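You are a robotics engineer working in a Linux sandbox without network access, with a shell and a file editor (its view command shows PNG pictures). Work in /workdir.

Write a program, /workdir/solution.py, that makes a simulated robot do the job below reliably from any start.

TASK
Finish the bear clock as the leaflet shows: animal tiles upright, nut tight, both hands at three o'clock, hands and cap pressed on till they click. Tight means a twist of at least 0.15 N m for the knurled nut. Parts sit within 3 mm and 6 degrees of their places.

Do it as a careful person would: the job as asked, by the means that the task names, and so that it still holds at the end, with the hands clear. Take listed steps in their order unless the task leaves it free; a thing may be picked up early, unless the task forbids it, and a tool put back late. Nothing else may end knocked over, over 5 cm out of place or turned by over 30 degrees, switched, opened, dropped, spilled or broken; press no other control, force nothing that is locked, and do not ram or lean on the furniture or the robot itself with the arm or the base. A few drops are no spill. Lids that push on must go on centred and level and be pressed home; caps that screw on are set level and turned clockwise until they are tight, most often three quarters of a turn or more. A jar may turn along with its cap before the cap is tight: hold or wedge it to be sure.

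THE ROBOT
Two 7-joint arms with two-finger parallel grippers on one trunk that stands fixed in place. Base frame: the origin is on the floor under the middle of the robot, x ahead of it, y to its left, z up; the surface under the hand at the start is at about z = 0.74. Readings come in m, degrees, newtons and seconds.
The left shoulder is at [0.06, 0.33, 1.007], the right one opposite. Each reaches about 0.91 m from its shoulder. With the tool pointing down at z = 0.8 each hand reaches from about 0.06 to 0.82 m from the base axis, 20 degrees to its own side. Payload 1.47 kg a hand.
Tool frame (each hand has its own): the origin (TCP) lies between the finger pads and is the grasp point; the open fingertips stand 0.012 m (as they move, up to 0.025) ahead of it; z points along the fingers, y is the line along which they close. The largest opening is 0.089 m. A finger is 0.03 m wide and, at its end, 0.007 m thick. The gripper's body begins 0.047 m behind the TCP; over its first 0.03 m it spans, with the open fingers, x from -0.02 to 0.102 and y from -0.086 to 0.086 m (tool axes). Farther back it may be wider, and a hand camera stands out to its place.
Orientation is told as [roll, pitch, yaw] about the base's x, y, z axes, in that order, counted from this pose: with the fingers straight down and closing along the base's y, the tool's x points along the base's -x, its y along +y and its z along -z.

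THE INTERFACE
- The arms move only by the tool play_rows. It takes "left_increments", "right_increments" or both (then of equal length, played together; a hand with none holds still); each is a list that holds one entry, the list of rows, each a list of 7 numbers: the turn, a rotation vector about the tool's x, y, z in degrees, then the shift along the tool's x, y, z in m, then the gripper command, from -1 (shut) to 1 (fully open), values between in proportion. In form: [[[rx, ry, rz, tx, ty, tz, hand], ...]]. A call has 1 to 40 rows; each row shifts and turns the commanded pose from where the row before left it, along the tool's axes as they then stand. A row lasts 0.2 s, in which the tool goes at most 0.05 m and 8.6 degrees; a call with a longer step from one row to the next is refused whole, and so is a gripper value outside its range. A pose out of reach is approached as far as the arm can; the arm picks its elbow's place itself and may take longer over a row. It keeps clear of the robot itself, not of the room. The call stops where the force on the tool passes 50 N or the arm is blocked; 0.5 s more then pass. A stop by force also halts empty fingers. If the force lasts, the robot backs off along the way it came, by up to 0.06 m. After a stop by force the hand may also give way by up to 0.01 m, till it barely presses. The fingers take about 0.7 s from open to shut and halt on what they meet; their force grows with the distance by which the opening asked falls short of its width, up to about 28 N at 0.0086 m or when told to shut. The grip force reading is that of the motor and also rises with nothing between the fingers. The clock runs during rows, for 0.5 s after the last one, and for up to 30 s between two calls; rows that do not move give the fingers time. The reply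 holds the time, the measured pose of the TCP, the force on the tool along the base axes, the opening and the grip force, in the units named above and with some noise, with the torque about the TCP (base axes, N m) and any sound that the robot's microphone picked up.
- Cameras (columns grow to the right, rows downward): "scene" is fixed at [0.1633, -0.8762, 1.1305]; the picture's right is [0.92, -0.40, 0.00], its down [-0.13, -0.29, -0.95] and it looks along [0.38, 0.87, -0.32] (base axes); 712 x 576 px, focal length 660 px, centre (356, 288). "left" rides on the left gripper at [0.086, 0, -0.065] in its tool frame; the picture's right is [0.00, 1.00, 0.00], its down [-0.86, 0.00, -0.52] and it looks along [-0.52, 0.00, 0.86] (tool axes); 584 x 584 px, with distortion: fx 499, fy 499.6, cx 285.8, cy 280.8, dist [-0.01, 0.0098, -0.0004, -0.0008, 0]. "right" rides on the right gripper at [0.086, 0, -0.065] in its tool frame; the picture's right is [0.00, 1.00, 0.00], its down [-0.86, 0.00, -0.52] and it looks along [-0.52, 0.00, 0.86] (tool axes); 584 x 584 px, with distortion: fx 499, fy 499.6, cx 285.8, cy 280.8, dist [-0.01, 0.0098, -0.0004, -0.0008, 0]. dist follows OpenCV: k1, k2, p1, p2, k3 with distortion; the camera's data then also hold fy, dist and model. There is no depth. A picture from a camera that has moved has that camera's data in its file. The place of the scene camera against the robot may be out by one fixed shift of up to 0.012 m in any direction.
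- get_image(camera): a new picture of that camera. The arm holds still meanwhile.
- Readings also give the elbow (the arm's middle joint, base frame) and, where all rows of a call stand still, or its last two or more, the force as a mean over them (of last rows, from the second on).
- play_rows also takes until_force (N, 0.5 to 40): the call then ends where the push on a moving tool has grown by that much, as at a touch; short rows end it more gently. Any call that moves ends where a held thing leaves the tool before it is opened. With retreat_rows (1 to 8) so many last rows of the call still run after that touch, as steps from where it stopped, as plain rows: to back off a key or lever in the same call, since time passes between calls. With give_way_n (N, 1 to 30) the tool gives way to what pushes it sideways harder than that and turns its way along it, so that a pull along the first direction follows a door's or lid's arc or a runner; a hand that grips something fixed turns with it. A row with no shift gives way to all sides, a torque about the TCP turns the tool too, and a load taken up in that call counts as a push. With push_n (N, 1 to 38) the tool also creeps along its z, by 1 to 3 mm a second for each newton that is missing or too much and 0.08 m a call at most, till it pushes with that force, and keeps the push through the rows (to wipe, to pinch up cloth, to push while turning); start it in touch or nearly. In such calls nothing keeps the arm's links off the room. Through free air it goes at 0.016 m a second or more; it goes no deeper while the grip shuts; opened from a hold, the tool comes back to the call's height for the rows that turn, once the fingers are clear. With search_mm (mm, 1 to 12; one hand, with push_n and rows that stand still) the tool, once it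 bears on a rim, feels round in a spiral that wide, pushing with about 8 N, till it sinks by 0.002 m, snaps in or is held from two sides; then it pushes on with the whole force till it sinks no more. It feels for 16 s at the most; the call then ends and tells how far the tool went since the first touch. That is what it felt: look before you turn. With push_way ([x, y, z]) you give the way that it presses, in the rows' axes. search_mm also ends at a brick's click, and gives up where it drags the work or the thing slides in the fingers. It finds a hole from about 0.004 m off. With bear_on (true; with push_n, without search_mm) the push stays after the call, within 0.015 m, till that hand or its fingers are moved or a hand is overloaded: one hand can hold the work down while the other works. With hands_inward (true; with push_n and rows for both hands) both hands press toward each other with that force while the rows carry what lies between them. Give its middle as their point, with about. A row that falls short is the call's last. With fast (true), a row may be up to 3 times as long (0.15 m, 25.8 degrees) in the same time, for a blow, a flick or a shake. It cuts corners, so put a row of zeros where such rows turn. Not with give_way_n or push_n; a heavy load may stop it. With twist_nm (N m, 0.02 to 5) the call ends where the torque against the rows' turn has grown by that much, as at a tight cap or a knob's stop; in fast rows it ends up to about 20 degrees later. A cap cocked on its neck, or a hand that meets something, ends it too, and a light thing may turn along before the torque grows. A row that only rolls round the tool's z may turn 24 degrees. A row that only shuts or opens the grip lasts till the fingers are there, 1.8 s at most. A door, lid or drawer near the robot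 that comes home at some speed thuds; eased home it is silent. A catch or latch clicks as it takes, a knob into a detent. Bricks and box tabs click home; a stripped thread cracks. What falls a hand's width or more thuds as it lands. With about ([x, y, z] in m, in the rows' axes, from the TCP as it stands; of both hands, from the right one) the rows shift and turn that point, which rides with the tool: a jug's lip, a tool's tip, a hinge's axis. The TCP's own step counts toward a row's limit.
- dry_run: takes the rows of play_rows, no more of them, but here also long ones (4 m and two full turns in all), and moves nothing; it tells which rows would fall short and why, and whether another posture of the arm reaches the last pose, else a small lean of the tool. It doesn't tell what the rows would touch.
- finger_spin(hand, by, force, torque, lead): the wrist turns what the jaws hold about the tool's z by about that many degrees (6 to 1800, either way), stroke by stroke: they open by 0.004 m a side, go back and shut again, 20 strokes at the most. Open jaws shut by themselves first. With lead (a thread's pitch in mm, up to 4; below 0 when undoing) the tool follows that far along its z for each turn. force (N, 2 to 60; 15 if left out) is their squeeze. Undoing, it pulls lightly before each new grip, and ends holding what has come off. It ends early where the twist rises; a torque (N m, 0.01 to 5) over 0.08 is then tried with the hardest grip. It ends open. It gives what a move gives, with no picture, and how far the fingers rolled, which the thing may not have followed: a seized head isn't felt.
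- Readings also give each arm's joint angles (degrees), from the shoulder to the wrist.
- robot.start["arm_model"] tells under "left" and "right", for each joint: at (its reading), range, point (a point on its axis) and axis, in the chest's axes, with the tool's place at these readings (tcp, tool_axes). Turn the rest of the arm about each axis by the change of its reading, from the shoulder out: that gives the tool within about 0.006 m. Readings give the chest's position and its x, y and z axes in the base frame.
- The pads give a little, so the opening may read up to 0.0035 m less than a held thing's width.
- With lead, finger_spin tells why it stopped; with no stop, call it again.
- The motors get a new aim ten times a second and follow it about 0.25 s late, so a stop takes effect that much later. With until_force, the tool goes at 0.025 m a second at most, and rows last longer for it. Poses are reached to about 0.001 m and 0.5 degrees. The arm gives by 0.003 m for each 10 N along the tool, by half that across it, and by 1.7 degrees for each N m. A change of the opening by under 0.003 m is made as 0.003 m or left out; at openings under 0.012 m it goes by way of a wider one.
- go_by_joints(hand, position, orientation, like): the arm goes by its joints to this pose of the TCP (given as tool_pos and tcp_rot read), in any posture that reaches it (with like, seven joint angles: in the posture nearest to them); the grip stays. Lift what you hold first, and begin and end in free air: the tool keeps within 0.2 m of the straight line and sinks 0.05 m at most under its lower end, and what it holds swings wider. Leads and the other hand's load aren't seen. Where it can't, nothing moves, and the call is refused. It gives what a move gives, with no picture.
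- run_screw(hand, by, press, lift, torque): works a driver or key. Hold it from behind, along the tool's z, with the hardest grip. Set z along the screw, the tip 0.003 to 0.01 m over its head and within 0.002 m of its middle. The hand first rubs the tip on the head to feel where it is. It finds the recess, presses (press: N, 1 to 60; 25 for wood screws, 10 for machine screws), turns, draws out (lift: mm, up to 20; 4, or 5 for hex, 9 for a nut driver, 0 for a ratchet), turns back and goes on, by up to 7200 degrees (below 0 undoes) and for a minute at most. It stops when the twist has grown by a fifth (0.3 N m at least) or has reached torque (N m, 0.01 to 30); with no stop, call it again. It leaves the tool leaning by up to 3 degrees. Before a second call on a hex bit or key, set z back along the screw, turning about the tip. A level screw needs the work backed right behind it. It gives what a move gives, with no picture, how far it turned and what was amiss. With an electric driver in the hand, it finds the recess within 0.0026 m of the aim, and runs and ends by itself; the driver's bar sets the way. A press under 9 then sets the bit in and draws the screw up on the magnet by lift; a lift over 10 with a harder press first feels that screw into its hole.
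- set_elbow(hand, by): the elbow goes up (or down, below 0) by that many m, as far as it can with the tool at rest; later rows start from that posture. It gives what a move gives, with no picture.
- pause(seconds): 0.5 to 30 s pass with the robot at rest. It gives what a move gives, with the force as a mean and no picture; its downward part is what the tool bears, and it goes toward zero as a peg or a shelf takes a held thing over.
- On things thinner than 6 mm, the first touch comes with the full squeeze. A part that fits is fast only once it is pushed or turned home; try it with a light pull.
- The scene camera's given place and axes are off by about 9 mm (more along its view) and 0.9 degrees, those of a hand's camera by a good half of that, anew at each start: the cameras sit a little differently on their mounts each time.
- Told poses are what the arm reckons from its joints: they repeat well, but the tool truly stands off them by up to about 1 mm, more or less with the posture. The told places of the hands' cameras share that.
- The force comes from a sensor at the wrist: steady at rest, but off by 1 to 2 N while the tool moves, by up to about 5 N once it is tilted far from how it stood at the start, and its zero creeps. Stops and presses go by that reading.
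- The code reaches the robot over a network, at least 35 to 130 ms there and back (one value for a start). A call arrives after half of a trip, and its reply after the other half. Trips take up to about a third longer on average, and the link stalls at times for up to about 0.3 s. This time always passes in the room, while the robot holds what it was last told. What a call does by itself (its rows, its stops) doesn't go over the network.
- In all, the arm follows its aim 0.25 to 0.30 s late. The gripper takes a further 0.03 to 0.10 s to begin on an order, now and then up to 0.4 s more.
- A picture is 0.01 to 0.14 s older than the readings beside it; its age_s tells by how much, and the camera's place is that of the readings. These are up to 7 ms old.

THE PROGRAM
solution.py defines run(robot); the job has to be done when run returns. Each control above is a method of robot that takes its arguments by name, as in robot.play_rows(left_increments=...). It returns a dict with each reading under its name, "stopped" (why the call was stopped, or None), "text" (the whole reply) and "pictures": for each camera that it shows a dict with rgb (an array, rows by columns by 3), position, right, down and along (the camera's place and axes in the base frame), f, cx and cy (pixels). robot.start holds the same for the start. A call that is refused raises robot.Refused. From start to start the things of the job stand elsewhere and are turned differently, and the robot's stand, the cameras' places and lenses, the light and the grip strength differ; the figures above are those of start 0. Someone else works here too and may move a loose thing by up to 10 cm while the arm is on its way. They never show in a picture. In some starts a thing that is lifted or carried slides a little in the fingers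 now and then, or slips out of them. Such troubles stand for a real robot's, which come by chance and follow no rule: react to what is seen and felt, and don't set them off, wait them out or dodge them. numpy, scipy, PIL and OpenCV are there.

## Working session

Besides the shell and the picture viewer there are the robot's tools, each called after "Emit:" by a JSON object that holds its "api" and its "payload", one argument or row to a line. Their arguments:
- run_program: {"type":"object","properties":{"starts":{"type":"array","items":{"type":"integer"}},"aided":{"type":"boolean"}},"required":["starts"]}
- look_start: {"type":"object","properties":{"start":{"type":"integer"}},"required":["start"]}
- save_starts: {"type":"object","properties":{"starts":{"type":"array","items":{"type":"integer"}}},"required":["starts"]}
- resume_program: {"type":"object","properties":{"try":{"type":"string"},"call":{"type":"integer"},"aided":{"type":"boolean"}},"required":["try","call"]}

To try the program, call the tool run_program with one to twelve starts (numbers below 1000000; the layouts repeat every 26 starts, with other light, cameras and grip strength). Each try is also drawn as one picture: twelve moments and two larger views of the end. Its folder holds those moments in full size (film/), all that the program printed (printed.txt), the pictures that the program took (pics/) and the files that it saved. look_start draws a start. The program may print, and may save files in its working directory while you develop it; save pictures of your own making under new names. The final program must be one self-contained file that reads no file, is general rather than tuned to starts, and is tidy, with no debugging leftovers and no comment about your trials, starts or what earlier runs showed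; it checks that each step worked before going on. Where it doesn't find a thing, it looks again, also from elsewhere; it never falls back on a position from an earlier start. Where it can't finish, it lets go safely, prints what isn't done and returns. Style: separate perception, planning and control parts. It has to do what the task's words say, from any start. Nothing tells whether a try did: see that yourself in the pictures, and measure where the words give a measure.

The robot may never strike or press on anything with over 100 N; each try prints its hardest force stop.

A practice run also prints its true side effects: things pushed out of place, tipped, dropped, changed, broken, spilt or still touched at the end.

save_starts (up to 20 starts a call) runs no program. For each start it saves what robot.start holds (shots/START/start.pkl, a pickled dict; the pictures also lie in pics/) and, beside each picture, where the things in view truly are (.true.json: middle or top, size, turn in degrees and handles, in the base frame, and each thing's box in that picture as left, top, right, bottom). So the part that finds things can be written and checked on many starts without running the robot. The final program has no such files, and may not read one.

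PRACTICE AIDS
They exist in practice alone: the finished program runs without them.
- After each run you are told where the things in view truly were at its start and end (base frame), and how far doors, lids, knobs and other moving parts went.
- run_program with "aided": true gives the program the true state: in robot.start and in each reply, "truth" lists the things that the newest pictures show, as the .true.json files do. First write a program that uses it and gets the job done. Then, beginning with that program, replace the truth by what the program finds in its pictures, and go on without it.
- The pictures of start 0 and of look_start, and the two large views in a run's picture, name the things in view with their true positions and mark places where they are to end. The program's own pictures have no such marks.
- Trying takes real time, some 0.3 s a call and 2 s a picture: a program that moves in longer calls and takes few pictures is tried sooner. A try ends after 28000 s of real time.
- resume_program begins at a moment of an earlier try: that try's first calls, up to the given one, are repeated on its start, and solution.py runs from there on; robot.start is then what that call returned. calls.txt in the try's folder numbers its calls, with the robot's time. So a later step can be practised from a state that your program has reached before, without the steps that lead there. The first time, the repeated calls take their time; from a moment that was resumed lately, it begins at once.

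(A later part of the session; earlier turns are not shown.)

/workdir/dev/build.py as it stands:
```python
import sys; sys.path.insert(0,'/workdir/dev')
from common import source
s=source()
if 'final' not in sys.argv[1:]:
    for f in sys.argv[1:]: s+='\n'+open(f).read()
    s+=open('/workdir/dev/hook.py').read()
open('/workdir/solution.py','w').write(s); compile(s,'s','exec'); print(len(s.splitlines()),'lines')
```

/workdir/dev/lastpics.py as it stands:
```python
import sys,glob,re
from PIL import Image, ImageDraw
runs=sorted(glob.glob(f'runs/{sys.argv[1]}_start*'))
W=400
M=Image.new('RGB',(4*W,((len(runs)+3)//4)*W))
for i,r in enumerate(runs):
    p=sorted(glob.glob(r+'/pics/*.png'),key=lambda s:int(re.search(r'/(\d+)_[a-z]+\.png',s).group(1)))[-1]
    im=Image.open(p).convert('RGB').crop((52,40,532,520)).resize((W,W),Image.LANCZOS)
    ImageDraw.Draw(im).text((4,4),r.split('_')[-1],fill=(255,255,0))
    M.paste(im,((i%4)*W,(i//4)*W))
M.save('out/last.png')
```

Emit:
{"api": "run_program", "payload": {
  "starts": [2069,2070,2071,2072,2073,2074,2075,2076,2077,2078,2079,2080]
}}

```text
start 2069: the program ran to its end; ended at 579 s after 287 calls; force stops 0; side effects: none; picture: runs/072_start2069/film.png
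truly, at the start (base frame, m): cow hour tile middle [0.425, 0.147, 0.747], turned -59.0 degrees; flower tile middle [0.457, -0.092, 0.747], turned -119.0 degrees; flower tile middle [0.431, 0.277, 0.747], turned -176.0 degrees; hen hour tile middle [0.464, -0.157, 0.747], turned 149.0 degrees; flower tile middle [0.641, 0.296, 0.747], turned -108.0 degrees; piglet hour tile middle [0.749, -0.117, 0.747], turned -94.0 degrees; flower tile middle [0.559, 0.325, 0.747], turned -98.0 degrees; flower tile middle [0.567, -0.154, 0.747], turned -107.0 degrees; panda hour tile middle [0.567, 0.261, 0.747], turned -17.0 degrees; flower tile middle [0.69, -0.159, 0.747], turned -38.0 degrees; flower tile middle [0.769, 0.239, 0.747], turned -113.0 degrees; flower tile middle [0.764, -0.286, 0.747], turned 115.0 degrees; rosette middle [0.752, 0.481, 0.744], turned -21.0 degrees; knurled nut middle [0.597, 0.441, 0.746], turned -85.0 degrees; short clock hand middle [0.529, -0.263, 0.745], turned 58.0 degrees; long clock hand middle [0.711, -0.288, 0.745], turned 9.0 degrees
truly, at the end (base frame, m): cow hour tile middle [0.633, -0.047, 0.772], turned -90.0 degrees; flower tile middle [0.581, -0.033, 0.772], turned -90.0 degrees; flower tile middle [0.542, 0.111, 0.772], turned -180.0 degrees; hen hour tile middle [0.738, 0.058, 0.772], turned -90.0 degrees; flower tile middle [0.58, 0.149, 0.772], turned -90.0 degrees; piglet hour tile middle [0.528, 0.058, 0.772], turned -90.0 degrees; flower tile middle [0.542, 0.005, 0.772], turned -90.0 degrees; flower tile middle [0.685, -0.033, 0.772], turned -90.0 degrees; panda hour tile middle [0.633, 0.163, 0.772], turned -90.0 degrees; flower tile middle [0.724, 0.005, 0.772], turned 0.0 degrees; flower tile middle [0.685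, 0.149, 0.772], turned -90.0 degrees; flower tile middle [0.723, 0.111, 0.772], turned -180.0 degrees; rosette middle [0.633, 0.057, 0.774], turned -45.0 degrees; knurled nut middle [0.633, 0.058, 0.785], turned -146.0 degrees; short clock hand middle [0.633, 0.037, 0.797], turned -90.0 degrees; long clock hand middle [0.666, 0.058, 0.808], turned -90.0 degrees
The clock is finished.

start 2070: the program ran to its end; ended at 608 s after 317 calls; force stops 0; side effects: none; picture: runs/072_start2070/film.png
truly, at the start (base frame, m): cow hour tile middle [0.41, 0.136, 0.747], turned -144.0 degrees; flower tile middle [0.346, -0.055, 0.747], turned -129.0 degrees; flower tile middle [0.517, 0.39, 0.747], turned -166.0 degrees; hen hour tile middle [0.486, -0.132, 0.747], turned -32.0 degrees; flower tile middle [0.484, 0.249, 0.747], turned 28.0 degrees; piglet hour tile middle [0.636, -0.209, 0.747], turned 180.0 degrees; flower tile middle [0.584, 0.276, 0.747], turned -80.0 degrees; flower tile middle [0.582, -0.148, 0.747], turned 30.0 degrees; panda hour tile middle [0.641, 0.295, 0.747], turned -126.0 degrees; flower tile middle [0.687, -0.152, 0.747], turned 89.0 degrees; flower tile middle [0.73, 0.225, 0.747], turned 92.0 degrees; flower tile middle [0.789, -0.199, 0.747], turned -71.0 degrees; rosette middle [0.407, 0.29, 0.744], turned 85.0 degrees; knurled nut middle [0.631, 0.466, 0.746], turned -120.0 degrees; long clock hand middle [0.719, -0.275, 0.745], turned 76.0 degrees; centre cap middle [0.783, 0.423, 0.746], turned -82.0 degrees
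truly, at the end (base frame, m): cow hour tile middle [0.583, -0.047, 0.772], turned -90.0 degrees; flower tile middle [0.531, -0.033, 0.772], turned -90.0 degrees; flower tile middle [0.493, 0.111, 0.772], turned 180.0 degrees; hen hour tile middle [0.688, 0.059, 0.772], turned -90.0 degrees; flower tile middle [0.53, 0.149, 0.772], turned 0.0 degrees; piglet hour tile middle [0.479, 0.059, 0.772], turned -90.0 degrees; flower tile middle [0.492, 0.005, 0.772], turned -90.0 degrees; flower tile middle [0.636, -0.032, 0.772], turned 0.0 degrees; panda hour tile middle [0.583, 0.164, 0.772], turned -90.0 degrees; flower tile middle [0.673, 0.006, 0.772], turned 90.0 degrees; flower tile middle [0.636, 0.15, 0.772], turned 90.0 degrees; flower tile middle [0.674, 0.111, 0.772], turned -90.0 degrees; rosette middle [0.583, 0.059, 0.774], turned 45.0 degrees; knurled nut middle [0.583, 0.059, 0.785], turned -175.0 degrees; short clock hand middle [0.582, 0.038, 0.797], turned -92.0 degrees; long clock hand middle [0.616, 0.059, 0.808], turned -89.0 degrees
The clock is finished.

start 2071: the program ran to its end; ended at 583 s after 300 calls; force stops 0; side effects: none; picture: runs/072_start2071/film.png
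truly, at the start (base frame, m): cow hour tile middle [0.523, 0.169, 0.747], turned 8.0 degrees; flower tile middle [0.503, -0.248, 0.747], turned -93.0 degrees; flower tile middle [0.429, 0.241, 0.747], turned -159.0 degrees; hen hour tile middle [0.566, -0.368, 0.747], turned -111.0 degrees; flower tile middle [0.574, 0.132, 0.747], turned -95.0 degrees; piglet hour tile middle [0.642, -0.223, 0.747], turned -96.0 degrees; flower tile middle [0.565, 0.225, 0.747], turned 127.0 degrees; flower tile middle [0.667, -0.283, 0.747], turned -68.0 degrees; panda hour tile middle [0.623, 0.206, 0.747], turned -144.0 degrees; flower tile middle [0.784, -0.265, 0.747], turned -85.0 degrees; flower tile middle [0.711, 0.181, 0.747], turned -66.0 degrees; flower tile middle [0.888, -0.252, 0.747], turned 118.0 degrees; rosette middle [0.789, 0.401, 0.744], turned -162.0 degrees; knurled nut middle [0.559, 0.284, 0.746], turned 35.0 degrees; short clock hand middle [0.515, -0.466, 0.745], turned -172.0 degrees; long clock hand middle [0.691, -0.455, 0.745], turned 157.0 degrees
truly, at the end (base frame, m): cow hour tile middle [0.633, -0.147, 0.772], turned -90.0 degrees; flower tile middle [0.581, -0.133, 0.772], turned -90.0 degrees; flower tile middle [0.542, 0.011, 0.772], turned -180.0 degrees; hen hour tile middle [0.738, -0.041, 0.772], turned -90.0 degrees; flower tile middle [0.581, 0.05, 0.772], turned -90.0 degrees; piglet hour tile middle [0.528, -0.041, 0.772], turned -90.0 degrees; flower tile middle [0.542, -0.095, 0.772], turned 90.0 degrees; flower tile middle [0.686, -0.133, 0.772], turned -90.0 degrees; panda hour tile middle [0.632, 0.063, 0.772], turned -90.0 degrees; flower tile middle [0.724, -0.094, 0.772], turned -90.0 degrees; flower tile middle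 [0.685, 0.049, 0.772], turned -90.0 degrees; flower tile middle [0.724, 0.011, 0.772], turned 180.0 degrees; rosette middle [0.634, -0.042, 0.774], turned 180.0 degrees; knurled nut middle [0.633, -0.042, 0.785], turned -19.0 degrees; short clock hand middle [0.633, -0.063, 0.797], turned -90.0 degrees; long clock hand middle [0.666, -0.041, 0.808], turned -90.0 degrees
The clock is finished.

start 2072: the program ran to its end; ended at 668 s after 343 calls; force stops 0; side effects: none; picture: runs/072_start2072/film.png
truly, at the start (base frame, m): cow hour tile middle [0.4, 0.1, 0.747], turned 111.0 degrees; flower tile middle [0.449, -0.105, 0.747], turned -132.0 degrees; flower tile middle [0.534, 0.232, 0.747], turned -71.0 degrees; hen hour tile middle [0.423, -0.297, 0.747], turned -122.0 degrees; flower tile middle [0.684, 0.143, 0.747], turned -75.0 degrees; piglet hour tile middle [0.591, -0.235, 0.747], turned -61.0 degrees; flower tile middle [0.622, 0.136, 0.747], turned -38.0 degrees; flower tile middle [0.662, -0.281, 0.747], turned -8.0 degrees; panda hour tile middle [0.754, 0.132, 0.747], turned 74.0 degrees; flower tile middle [0.655, -0.221, 0.747], turned -11.0 degrees; flower tile middle [0.722, 0.245, 0.747], turned 79.0 degrees; flower tile middle [0.758, -0.26, 0.747], turned -33.0 degrees; rosette middle [0.794, 0.356, 0.744], turned 145.0 degrees; knurled nut middle [0.65, 0.335, 0.746], turned 26.0 degrees; short clock hand middle [0.597, -0.33, 0.745], turned -78.0 degrees; long clock hand middle [0.633, -0.421, 0.745], turned 114.0 degrees
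truly, at the end (base frame, m): cow hour tile middle [0.633, -0.147, 0.772], turned -91.0 degrees; flower tile middle [0.58, -0.132, 0.772], turned -90.0 degrees; flower tile middle [0.542, 0.011, 0.772], turned -90.0 degrees; hen hour tile middle [0.738, -0.041, 0.772], turned -90.0 degrees; flower tile middle [0.581, 0.049, 0.772], turned -90.0 degrees; piglet hour tile middle [0.527, -0.041, 0.772], turned -90.0 degrees; flower tile middle [0.542, -0.094, 0.772], turned -90.0 degrees; flower tile middle [0.685, -0.132, 0.772], turned 0.0 degrees; panda hour tile middle [0.633, 0.063, 0.772], turned -90.0 degrees; flower tile middle [0.724, -0.095, 0.772], turned 0.0 degrees; flower tile middle [0.686, 0.049, 0.772], turned 90.0 degrees; flower tile middle [0.724, 0.011, 0.772], turned 0.0 degrees; rosette middle [0.633, -0.042, 0.774], turned 90.0 degrees; knurled nut middle [0.633, -0.042, 0.785], turned -26.0 degrees; short clock hand middle [0.633, -0.063, 0.797], turned -89.0 degrees; long clock hand middle [0.666, -0.042, 0.808], turned -90.0 degrees
knurled nut: it slipped out of the fingers
knurled nut: it slipped out of the fingers
The clock is finished.

start 2073: the program ran to its end; ended at 789 s after 413 calls; force stops 0; side effects: none; picture: runs/072_start2073/film.png
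truly, at the start (base frame, m): cow hour tile middle [0.651, 0.107, 0.747], turned -174.0 degrees; flower tile middle [0.545, -0.283, 0.747], turned -45.0 degrees; flower tile middle [0.603, 0.096, 0.747], turned -99.0 degrees; hen hour tile middle [0.535, -0.36, 0.747], turned 50.0 degrees; flower tile middle [0.787, 0.176, 0.747], turned -92.0 degrees; piglet hour tile middle [0.693, -0.277, 0.747], turned 101.0 degrees; flower tile middle [0.571, 0.156, 0.747], turned -72.0 degrees; flower tile middle [0.638, -0.349, 0.747], turned 86.0 degrees; panda hour tile middle [0.718, 0.175, 0.747], turned -139.0 degrees; flower tile middle [0.77, -0.267, 0.747], turned -49.0 degrees; flower tile middle [0.91, 0.206, 0.747], turned -148.0 degrees; flower tile middle [0.845, -0.333, 0.747], turned -68.0 degrees; rosette middle [0.506, 0.201, 0.744], turned -64.0 degrees; knurled nut middle [0.712, 0.325, 0.746], turned -134.0 degrees; short clock hand middle [0.481, -0.429, 0.745], turned -10.0 degrees; long clock hand middle [0.666, -0.477, 0.745], turned -40.0 degrees
truly, at the end (base frame, m): cow hour tile middle [0.683, -0.198, 0.772], turned -90.0 degrees; flower tile middle [0.63, -0.183, 0.772], turned 0.0 degrees; flower tile middle [0.592, -0.041, 0.772], turned -90.0 degrees; hen hour tile middle [0.788, -0.093, 0.772], turned -90.0 degrees; flower tile middle [0.63, -0.002, 0.772], turned -90.0 degrees; piglet hour tile middle [0.578, -0.093, 0.772], turned -90.0 degrees; flower tile middle [0.592, -0.145, 0.772], turned -90.0 degrees; flower tile middle [0.735, -0.183, 0.772], turned 90.0 degrees; panda hour tile middle [0.683, 0.012, 0.772], turned -89.0 degrees; flower tile middle [0.773, -0.145, 0.772], turned 0.0 degrees; flower tile middle [0.734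, -0.001, 0.772], turned -180.0 degrees; flower tile middle [0.774, -0.04, 0.772], turned -90.0 degrees; rosette middle [0.683, -0.092, 0.774], turned -90.0 degrees; knurled nut middle [0.683, -0.093, 0.785], turned 130.0 degrees; short clock hand middle [0.683, -0.114, 0.797], turned -90.0 degrees; long clock hand middle [0.716, -0.093, 0.808], turned -90.0 degrees
hen tile: it has slid in the fingers
cap: it slipped out of the fingers
The clock is finished.

start 2074: the program ran to its end; ended at 554 s after 290 calls; force stops 0; side effects: none; picture: runs/072_start2074/film.png
truly, at the start (base frame, m): cow hour tile middle [0.425, 0.11, 0.747], turned 0.0 degrees; flower tile middle [0.501, -0.223, 0.747], turned 76.0 degrees; flower tile middle [0.661, 0.247, 0.747], turned 128.0 degrees; hen hour tile middle [0.468, -0.317, 0.747], turned 84.0 degrees; flower tile middle [0.705, 0.134, 0.747], turned -106.0 degrees; piglet hour tile middle [0.561, -0.285, 0.747], turned -90.0 degrees; flower tile middle [0.681, 0.189, 0.747], turned 94.0 degrees; flower tile middle [0.589, -0.223, 0.747], turned -71.0 degrees; panda hour tile middle [0.746, 0.206, 0.747], turned 160.0 degrees; flower tile middle [0.69, -0.244, 0.747], turned 40.0 degrees; flower tile middle [0.827, 0.225, 0.747], turned 63.0 degrees; flower tile middle [0.682, -0.322, 0.747], turned 19.0 degrees; rosette middle [0.571, 0.252, 0.744], turned -7.0 degrees; knurled nut middle [0.538, 0.324, 0.746], turned 60.0 degrees; short clock hand middle [0.521, -0.386, 0.745], turned -7.0 degrees; long clock hand middle [0.65, -0.372, 0.745], turned -85.0 degrees
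truly, at the end (base frame, m): cow hour tile middle [0.634, -0.147, 0.772], turned -90.0 degrees; flower tile middle [0.581, -0.132, 0.772], turned 91.0 degrees; flower tile middle [0.542, 0.011, 0.772], turned 91.0 degrees; hen hour tile middle [0.738, -0.041, 0.772], turned -90.0 degrees; flower tile middle [0.581, 0.05, 0.772], turned -91.0 degrees; piglet hour tile middle [0.528, -0.041, 0.772], turned -90.0 degrees; flower tile middle [0.724, 0.011, 0.772], turned 90.0 degrees; flower tile middle [0.686, -0.132, 0.772], turned -90.0 degrees; panda hour tile middle [0.633, 0.064, 0.772], turned -90.0 degrees; flower tile middle [0.724, -0.094, 0.772], turned 90.0 degrees; flower tile middle [0.685, 0.05, 0.772], turned 0.0 degrees; flower tile middle [0.543, -0.093, 0.772], turned 0.0 degrees; rosette middle [0.633, -0.042, 0.774], turned -45.0 degrees; knurled nut middle [0.633, -0.041, 0.785], turned 5.0 degrees; short clock hand middle [0.633, -0.062, 0.797], turned -89.0 degrees; long clock hand middle [0.666, -0.041, 0.808], turned -90.0 degrees
The clock is finished.

start 2075: the program ran to its end; ended at 598 s after 296 calls; force stops 0; side effects: none; picture: runs/072_start2075/film.png
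truly, at the start (base frame, m): cow hour tile middle [0.458, 0.129, 0.747], turned -62.0 degrees; flower tile middle [0.54, -0.194, 0.747], turned 142.0 degrees; flower tile middle [0.507, 0.235, 0.747], turned 61.0 degrees; hen hour tile middle [0.534, -0.257, 0.747], turned 144.0 degrees; flower tile middle [0.561, 0.214, 0.747], turned -80.0 degrees; piglet hour tile middle [0.628, -0.17, 0.747], turned 121.0 degrees; flower tile middle [0.623, 0.264, 0.747], turned 62.0 degrees; flower tile middle [0.596, -0.226, 0.747], turned -96.0 degrees; panda hour tile middle [0.711, 0.229, 0.747], turned -105.0 degrees; flower tile middle [0.755, -0.16, 0.747], turned -69.0 degrees; flower tile middle [0.593, 0.321, 0.747], turned 84.0 degrees; flower tile middle [0.778, -0.279, 0.747], turned -106.0 degrees; rosette middle [0.81, 0.239, 0.744], turned -40.0 degrees; short clock hand middle [0.435, -0.288, 0.745], turned -37.0 degrees; long clock hand middle [0.567, -0.336, 0.745], turned 70.0 degrees; centre cap middle [0.607, 0.442, 0.746], turned 75.0 degrees
truly, at the end (base frame, m): cow hour tile middle [0.633, -0.097, 0.772], turned -90.0 degrees; flower tile middle [0.581, -0.082, 0.772], turned 180.0 degrees; flower tile middle [0.542, 0.061, 0.772], turned 0.0 degrees; hen hour tile middle [0.738, 0.009, 0.772], turned -90.0 degrees; flower tile middle [0.581, 0.099, 0.772], turned -90.0 degrees; piglet hour tile middle [0.529, 0.008, 0.772], turned -90.0 degrees; flower tile middle [0.542, -0.044, 0.772], turned 0.0 degrees; flower tile middle [0.686, -0.083, 0.772], turned -90.0 degrees; panda hour tile middle [0.633, 0.113, 0.772], turned -90.0 degrees; flower tile middle [0.724, -0.043, 0.772], turned -89.0 degrees; flower tile middle [0.686, 0.099,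 0.772], turned 90.0 degrees; flower tile middle [0.724, 0.061, 0.772], turned -90.0 degrees; rosette middle [0.633, 0.008, 0.774], turned -45.0 degrees; knurled nut middle [0.633, 0.009, 0.785], turned 156.0 degrees; short clock hand middle [0.633, -0.012, 0.797], turned -90.0 degrees; long clock hand middle [0.666, 0.008, 0.808], turned -91.0 degrees
The clock is finished.

start 2076: the program ran to its end; ended at 700 s after 339 calls; force stops 0; side effects: none; picture: runs/072_start2076/film.png
truly, at the start (base frame, m): cow hour tile middle [0.489, 0.168, 0.747], turned -111.0 degrees; flower tile middle [0.464, -0.123, 0.747], turned 129.0 degrees; flower tile middle [0.561, 0.207, 0.747], turned 166.0 degrees; hen hour tile middle [0.583, -0.165, 0.747], turned 71.0 degrees; flower tile middle [0.702, 0.176, 0.747], turned -104.0 degrees; piglet hour tile middle [0.616, -0.223, 0.747], turned -93.0 degrees; flower tile middle [0.566, 0.268, 0.747], turned 126.0 degrees; flower tile middle [0.673, -0.22, 0.747], turned -118.0 degrees; panda hour tile middle [0.769, 0.21, 0.747], turned 45.0 degrees; flower tile middle [0.785, -0.173, 0.747], turned 22.0 degrees; flower tile middle [0.656, 0.279, 0.747], turned 126.0 degrees; flower tile middle [0.785, -0.289, 0.747], turned 169.0 degrees; rosette middle [0.708, 0.392, 0.744], turned -45.0 degrees; knurled nut middle [0.627, 0.373, 0.746], turned 79.0 degrees; short clock hand middle [0.435, -0.259, 0.745], turned 67.0 degrees; long clock hand middle [0.665, -0.392, 0.745], turned 152.0 degrees
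truly, at the end (base frame, m): cow hour tile middle [0.683, -0.097, 0.772], turned -90.0 degrees; flower tile middle [0.631, -0.082, 0.772], turned 90.0 degrees; flower tile middle [0.592, 0.062, 0.772], turned 180.0 degrees; hen hour tile middle [0.788, 0.009, 0.772], turned -90.0 degrees; flower tile middle [0.631, 0.099, 0.772], turned -90.0 degrees; piglet hour tile middle [0.578, 0.009, 0.772], turned -90.0 degrees; flower tile middle [0.592, -0.043, 0.772], turned 90.0 degrees; flower tile middle [0.735, -0.082, 0.772], turned -90.0 degrees; panda hour tile middle [0.683, 0.114, 0.772], turned -90.0 degrees; flower tile middle [0.773, -0.043, 0.772], turned 0.0 degrees; flower tile middle [0.735, 0.1, 0.772], turned 89.0 degrees; flower tile middle [0.774, 0.061, 0.772], turned 90.0 degrees; rosette middle [0.683, 0.008, 0.774], turned -90.0 degrees; knurled nut middle [0.683, 0.009, 0.785], turned 36.0 degrees; short clock hand middle [0.683, -0.012, 0.797], turned -90.0 degrees; long clock hand middle [0.716, 0.01, 0.808], turned -88.0 degrees
The clock is finished.

start 2077: the program ran to its end; ended at 824 s after 400 calls; force stops 0; side effects: none; picture: runs/072_start2077/film.png
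truly, at the start (base frame, m): cow hour tile middle [0.57, 0.123, 0.747], turned -85.0 degrees; flower tile middle [0.566, -0.213, 0.747], turned -170.0 degrees; flower tile middle [0.529, 0.203, 0.747], turned 134.0 degrees; hen hour tile middle [0.462, -0.334, 0.747], turned -176.0 degrees; flower tile middle [0.804, 0.153, 0.747], turned -88.0 degrees; piglet hour tile middle [0.654, -0.254, 0.747], turned -82.0 degrees; flower tile middle [0.634, 0.158, 0.747], turned -108.0 degrees; flower tile middle [0.586, -0.339, 0.747], turned 6.0 degrees; panda hour tile middle [0.738, 0.147, 0.747], turned -60.0 degrees; flower tile middle [0.74, -0.261, 0.747], turned 109.0 degrees; flower tile middle [0.766, 0.251, 0.747], turned -131.0 degrees; flower tile middle [0.802, -0.315, 0.747], turned 26.0 degrees; rosette middle [0.672, 0.287, 0.744], turned -58.0 degrees; knurled nut middle [0.832, 0.383, 0.746], turned 109.0 degrees; short clock hand middle [0.579, -0.451, 0.745], turned 34.0 degrees; long clock hand middle [0.667, -0.449, 0.745], turned -6.0 degrees
truly, at the end (base frame, m): cow hour tile middle [0.682, -0.148, 0.772], turned -90.0 degrees; flower tile middle [0.63, -0.134, 0.772], turned -180.0 degrees; flower tile middle [0.591, 0.009, 0.772], turned 90.0 degrees; hen hour tile middle [0.786, -0.043, 0.772], turned -90.0 degrees; flower tile middle [0.629, 0.048, 0.772], turned -90.0 degrees; piglet hour tile middle [0.577, -0.043, 0.772], turned -90.0 degrees; flower tile middle [0.591, -0.095, 0.772], turned -90.0 degrees; flower tile middle [0.735, -0.133, 0.772], turned 0.0 degrees; panda hour tile middle [0.682, 0.062, 0.772], turned -90.0 degrees; flower tile middle [0.773, -0.095, 0.772], turned 90.0 degrees; flower tile middle [0.734,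 0.048, 0.772], turned -180.0 degrees; flower tile middle [0.772, 0.01, 0.772], turned 91.0 degrees; rosette middle [0.681, -0.044, 0.774], turned -90.0 degrees; knurled nut middle [0.682, -0.043, 0.785], turned 4.0 degrees; short clock hand middle [0.682, -0.064, 0.797], turned -90.0 degrees; long clock hand middle [0.715, -0.043, 0.808], turned -90.0 degrees
pink flower tile: it no longer lies as it did
blue flower tile: it has slid in the fingers
The clock is finished.

start 2078: the program ran to its end; ended at 594 s after 292 calls; force stops 0; side effects: none; picture: runs/072_start2078/film.png
truly, at the start (base frame, m): cow hour tile middle [0.388, 0.024, 0.747], turned -144.0 degrees; flower tile middle [0.433, -0.26, 0.747], turned -89.0 degrees; flower tile middle [0.514, 0.102, 0.747], turned -68.0 degrees; hen hour tile middle [0.563, -0.294, 0.747], turned 179.0 degrees; flower tile middle [0.627, 0.078, 0.747], turned -58.0 degrees; piglet hour tile middle [0.608, -0.273, 0.747], turned 177.0 degrees; flower tile middle [0.582, 0.209, 0.747], turned 152.0 degrees; flower tile middle [0.504, -0.275, 0.747], turned -15.0 degrees; panda hour tile middle [0.636, 0.154, 0.747], turned 18.0 degrees; flower tile middle [0.718, -0.301, 0.747], turned 80.0 degrees; flower tile middle [0.728, 0.116, 0.747], turned -6.0 degrees; flower tile middle [0.664, -0.301, 0.747], turned 114.0 degrees; rosette middle [0.429, 0.239, 0.744], turned 48.0 degrees; knurled nut middle [0.507, 0.226, 0.746], turned -84.0 degrees; short clock hand middle [0.623, -0.431, 0.745], turned -95.0 degrees; long clock hand middle [0.714, -0.443, 0.745], turned 145.0 degrees
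truly, at the end (base frame, m): cow hour tile middle [0.584, -0.196, 0.772], turned -90.0 degrees; flower tile middle [0.53, -0.182, 0.772], turned -90.0 degrees; flower tile middle [0.493, -0.039, 0.772], turned -90.0 degrees; hen hour tile middle [0.688, -0.091, 0.772], turned -90.0 degrees; flower tile middle [0.53, 0.0, 0.772], turned -90.0 degrees; piglet hour tile middle [0.479, -0.091, 0.772], turned -90.0 degrees; flower tile middle [0.674, -0.039, 0.772], turned 90.0 degrees; flower tile middle [0.636, -0.182, 0.772], turned 0.0 degrees; panda hour tile middle [0.583, 0.014, 0.772], turned -90.0 degrees; flower tile middle [0.674, -0.144, 0.772], turned 90.0 degrees; flower tile middle [0.636, 0.0, 0.772], turned 0.0 degrees; flower tile middle [0.492, -0.144, 0.772], turned 180.0 degrees; rosette middle [0.583, -0.092, 0.774], turned 45.0 degrees; knurled nut middle [0.583, -0.091, 0.785], turned -142.0 degrees; short clock hand middle [0.583, -0.112, 0.797], turned -90.0 degrees; long clock hand middle [0.616, -0.091, 0.808], turned -89.0 degrees
The clock is finished.

start 2079: the program ran to its end; ended at 798 s after 377 calls; force stops 0; side effects: none; picture: runs/072_start2079/film.png
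truly, at the start (base frame, m): cow hour tile middle [0.533, 0.205, 0.747], turned -102.0 degrees; flower tile middle [0.516, -0.077, 0.747], turned -91.0 degrees; flower tile middle [0.566, 0.307, 0.747], turned -127.0 degrees; hen hour tile middle [0.514, -0.193, 0.747], turned -81.0 degrees; flower tile middle [0.702, 0.213, 0.747], turned 121.0 degrees; piglet hour tile middle [0.619, -0.218, 0.747], turned 64.0 degrees; flower tile middle [0.626, 0.217, 0.747], turned -88.0 degrees; flower tile middle [0.657, -0.298, 0.747], turned 83.0 degrees; panda hour tile middle [0.769, 0.21, 0.747], turned -44.0 degrees; flower tile middle [0.689, -0.165, 0.747], turned 94.0 degrees; flower tile middle [0.849, 0.305, 0.747], turned 53.0 degrees; flower tile middle [0.774, -0.176, 0.747], turned 163.0 degrees; rosette middle [0.77, 0.337, 0.744], turned -79.0 degrees; knurled nut middle [0.647, 0.434, 0.746], turned -1.0 degrees; short clock hand middle [0.514, -0.266, 0.745], turned -99.0 degrees; long clock hand middle [0.763, -0.294, 0.745], turned -7.0 degrees
truly, at the end (base frame, m): cow hour tile middle [0.683, -0.096, 0.772], turned -90.0 degrees; flower tile middle [0.631, -0.081, 0.772], turned -90.0 degrees; flower tile middle [0.593, 0.062, 0.772], turned 180.0 degrees; hen hour tile middle [0.788, 0.008, 0.772], turned -90.0 degrees; flower tile middle [0.631, 0.1, 0.772], turned 90.0 degrees; piglet hour tile middle [0.578, 0.01, 0.772], turned -90.0 degrees; flower tile middle [0.592, -0.043, 0.772], turned -90.0 degrees; flower tile middle [0.735, -0.081, 0.772], turned 90.0 degrees; panda hour tile middle [0.684, 0.114, 0.772], turned -90.0 degrees; flower tile middle [0.774, -0.043, 0.772], turned 179.0 degrees; flower tile middle [0.736, 0.1, 0.772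], turned 0.0 degrees; flower tile middle [0.774, 0.062, 0.772], turned -180.0 degrees; rosette middle [0.683, 0.009, 0.774], turned -90.0 degrees; knurled nut middle [0.683, 0.009, 0.785], turned -55.0 degrees; short clock hand middle [0.682, -0.012, 0.797], turned -92.0 degrees; long clock hand middle [0.716, 0.009, 0.808], turned -91.0 degrees
long hand: it does not sit in its place
The clock is finished.

start 2080: the program ran to its end; ended at 628 s after 323 calls; force stops 0; side effects: none; picture: runs/072_start2080/film.png
truly, at the start (base frame, m): cow hour tile middle [0.575, 0.173, 0.747], turned -2.0 degrees; flower tile middle [0.457, -0.069, 0.747], turned -120.0 degrees; flower tile middle [0.442, 0.177, 0.747], turned -118.0 degrees; hen hour tile middle [0.509, -0.258, 0.747], turned -179.0 degrees; flower tile middle [0.508, 0.255, 0.747], turned -86.0 degrees; piglet hour tile middle [0.565, -0.209, 0.747], turned -86.0 degrees; flower tile middle [0.643, 0.35, 0.747], turned -49.0 degrees; flower tile middle [0.622, -0.205, 0.747], turned 162.0 degrees; panda hour tile middle [0.712, 0.205, 0.747], turned -118.0 degrees; flower tile middle [0.681, -0.184, 0.747], turned -75.0 degrees; flower tile middle [0.631, 0.239, 0.747], turned -101.0 degrees; flower tile middle [0.79, -0.303, 0.747], turned -151.0 degrees; rosette middle [0.409, 0.305, 0.744], turned 23.0 degrees; knurled nut middle [0.694, 0.402, 0.746], turned -102.0 degrees; short clock hand middle [0.547, -0.392, 0.745], turned 119.0 degrees; long clock hand middle [0.568, -0.333, 0.745], turned 83.0 degrees
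truly, at the end (base frame, m): cow hour tile middle [0.633, -0.097, 0.772], turned -90.0 degrees; flower tile middle [0.58, -0.082, 0.772], turned -90.0 degrees; flower tile middle [0.542, 0.061, 0.772], turned -90.0 degrees; hen hour tile middle [0.738, 0.009, 0.772], turned -90.0 degrees; flower tile middle [0.58, 0.1, 0.772], turned -90.0 degrees; piglet hour tile middle [0.528, 0.009, 0.772], turned -90.0 degrees; flower tile middle [0.724, 0.061, 0.772], turned -90.0 degrees; flower tile middle [0.686, -0.082, 0.772], turned 180.0 degrees; panda hour tile middle [0.633, 0.113, 0.772], turned -90.0 degrees; flower tile middle [0.724, -0.044, 0.772], turned -90.0 degrees; flower tile middle [0.685, 0.099, 0.772], turned -90.0 degrees; flower tile middle [0.542, -0.044, 0.772], turned -90.0 degrees; rosette middle [0.633, 0.009, 0.774], turned 0.0 degrees; knurled nut middle [0.633, 0.009, 0.785], turned -176.0 degrees; short clock hand middle [0.632, -0.012, 0.797], turned -91.0 degrees; long clock hand middle [0.666, 0.008, 0.808], turned -90.0 degrees
green flower tile: the fingers closed to 0 mm
The clock is finished.
```

```bash
cd /workdir; python dev/lastpics.py 072; cat dev/x9.py; cat dev/xlog.py | head -30
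```

```text
# experiment: the whole job, with parts let go at random points of the carry
_DROP = [False]; _RNG = []; _COUNT = {}
_PROB = {"rosette": 0.4, "nut": 0.5, "tile": 0.2, "hand": 0.55, "cap": 0.75}
_ins = Job.insert
def _insert(self, arm, seat):
    if not _RNG: _RNG.append(np.random.default_rng(int(self.scene.clock[0, 3] * 1e8)))
    key = (arm.load.kind.name, len(self.scene.done))
    _DROP[0] = _COUNT.get(key, 0) < 2 and _RNG[0].random() < _PROB[arm.load.kind.shape]
    _COUNT[key] = _COUNT.get(key, 0) + _DROP[0]
    try: _ins(self, arm, seat)
    finally: _DROP[0] = False
Job.insert = _insert
_fol = Arm.follow
def _follow(self, poses):
    if _DROP[0] and self.load and len(poses) > 10:
        _DROP[0] = False
        i = _RNG[0].integers(3, len(poses) - 3); load, self.load = self.load, None
        self.play(poses[:i]); self.jaw = self.opening + 0.008; self.play(poses[i:i + 2])
        _log("DROPPED", load.kind.name, "rel", ((self.pose @ load.pose)[:3, 3] - _JOB[0].scene.clock[:3, 3]) * 1e3)
        self.rise(0.012); self.set_jaw(0); self.load = load
        raise Trouble("DROP")
    _fol(self, poses)
Arm.follow = _follow
_pr = []
_run0 = run
def run(robot):
    global print
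    p = print
    def print(*a):
        if "DROP" in str(a[0]): _pr.append(str(a[0]).split(":")[0][:6]); _log("PRINT", *a)
        else: p(*a)
    _run0(robot); p("drops", len(_pr))
_ns2 = Scene.note_stray
def _n2(self, views, s):
    before = list(self.loose)
    _ns2(self, views, s)
    for r in self.loose[-1:]:
        if r.kind is s.kind and not any(r is b for b in before): _log("STRAY", r.kind.name, middle_of(r) * 1e3, "rel", (middle_of(r) - self.clock[:3, 3]) * 1e3, round(lean_of(r.pose)), round(r.quality, 2))
Scene.note_stray = _n2
_pc = plan_clearing
def plan_clearing(*a):
    r = _pc(*a); _log("  clearing", bool(r), r and round(r.grasp[2, 1], 1)); return r
```

View /workdir/out/last.png

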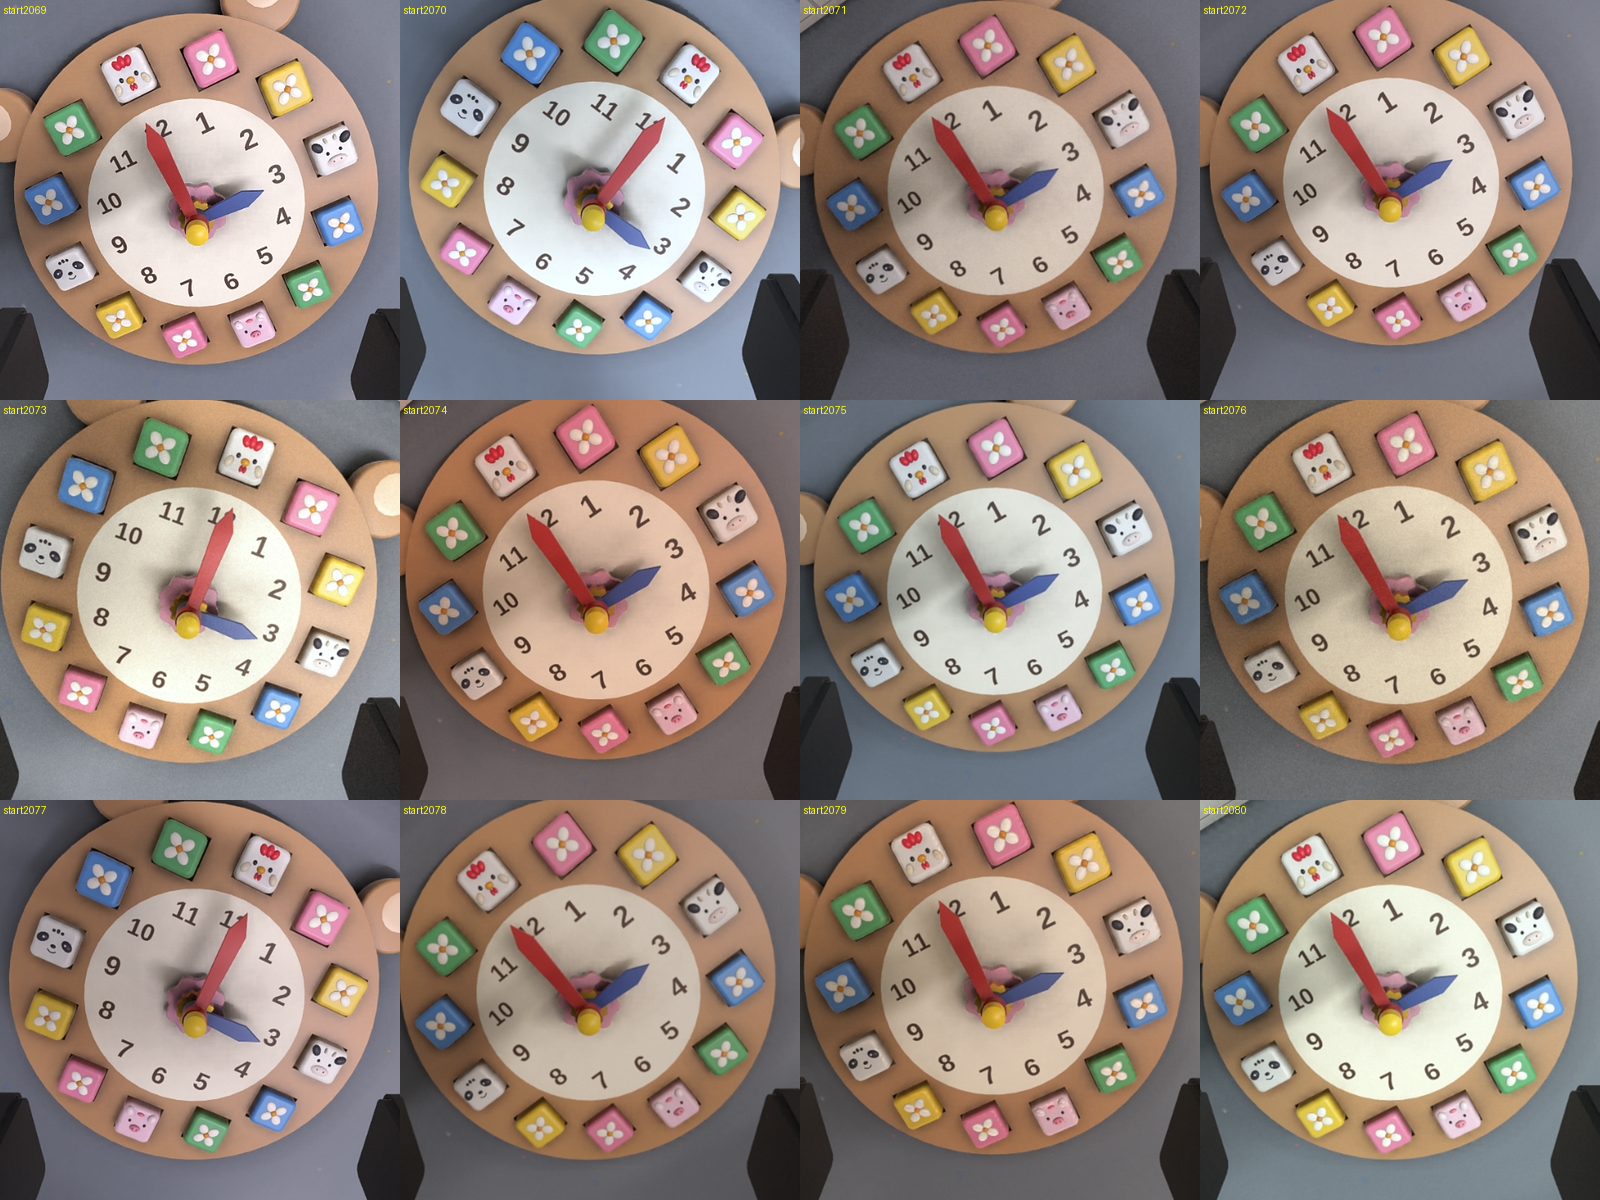

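```bash
cd /workdir; python dev/build.py dev/xlog.py dev/x9.py
```

```text
2314 lines
```

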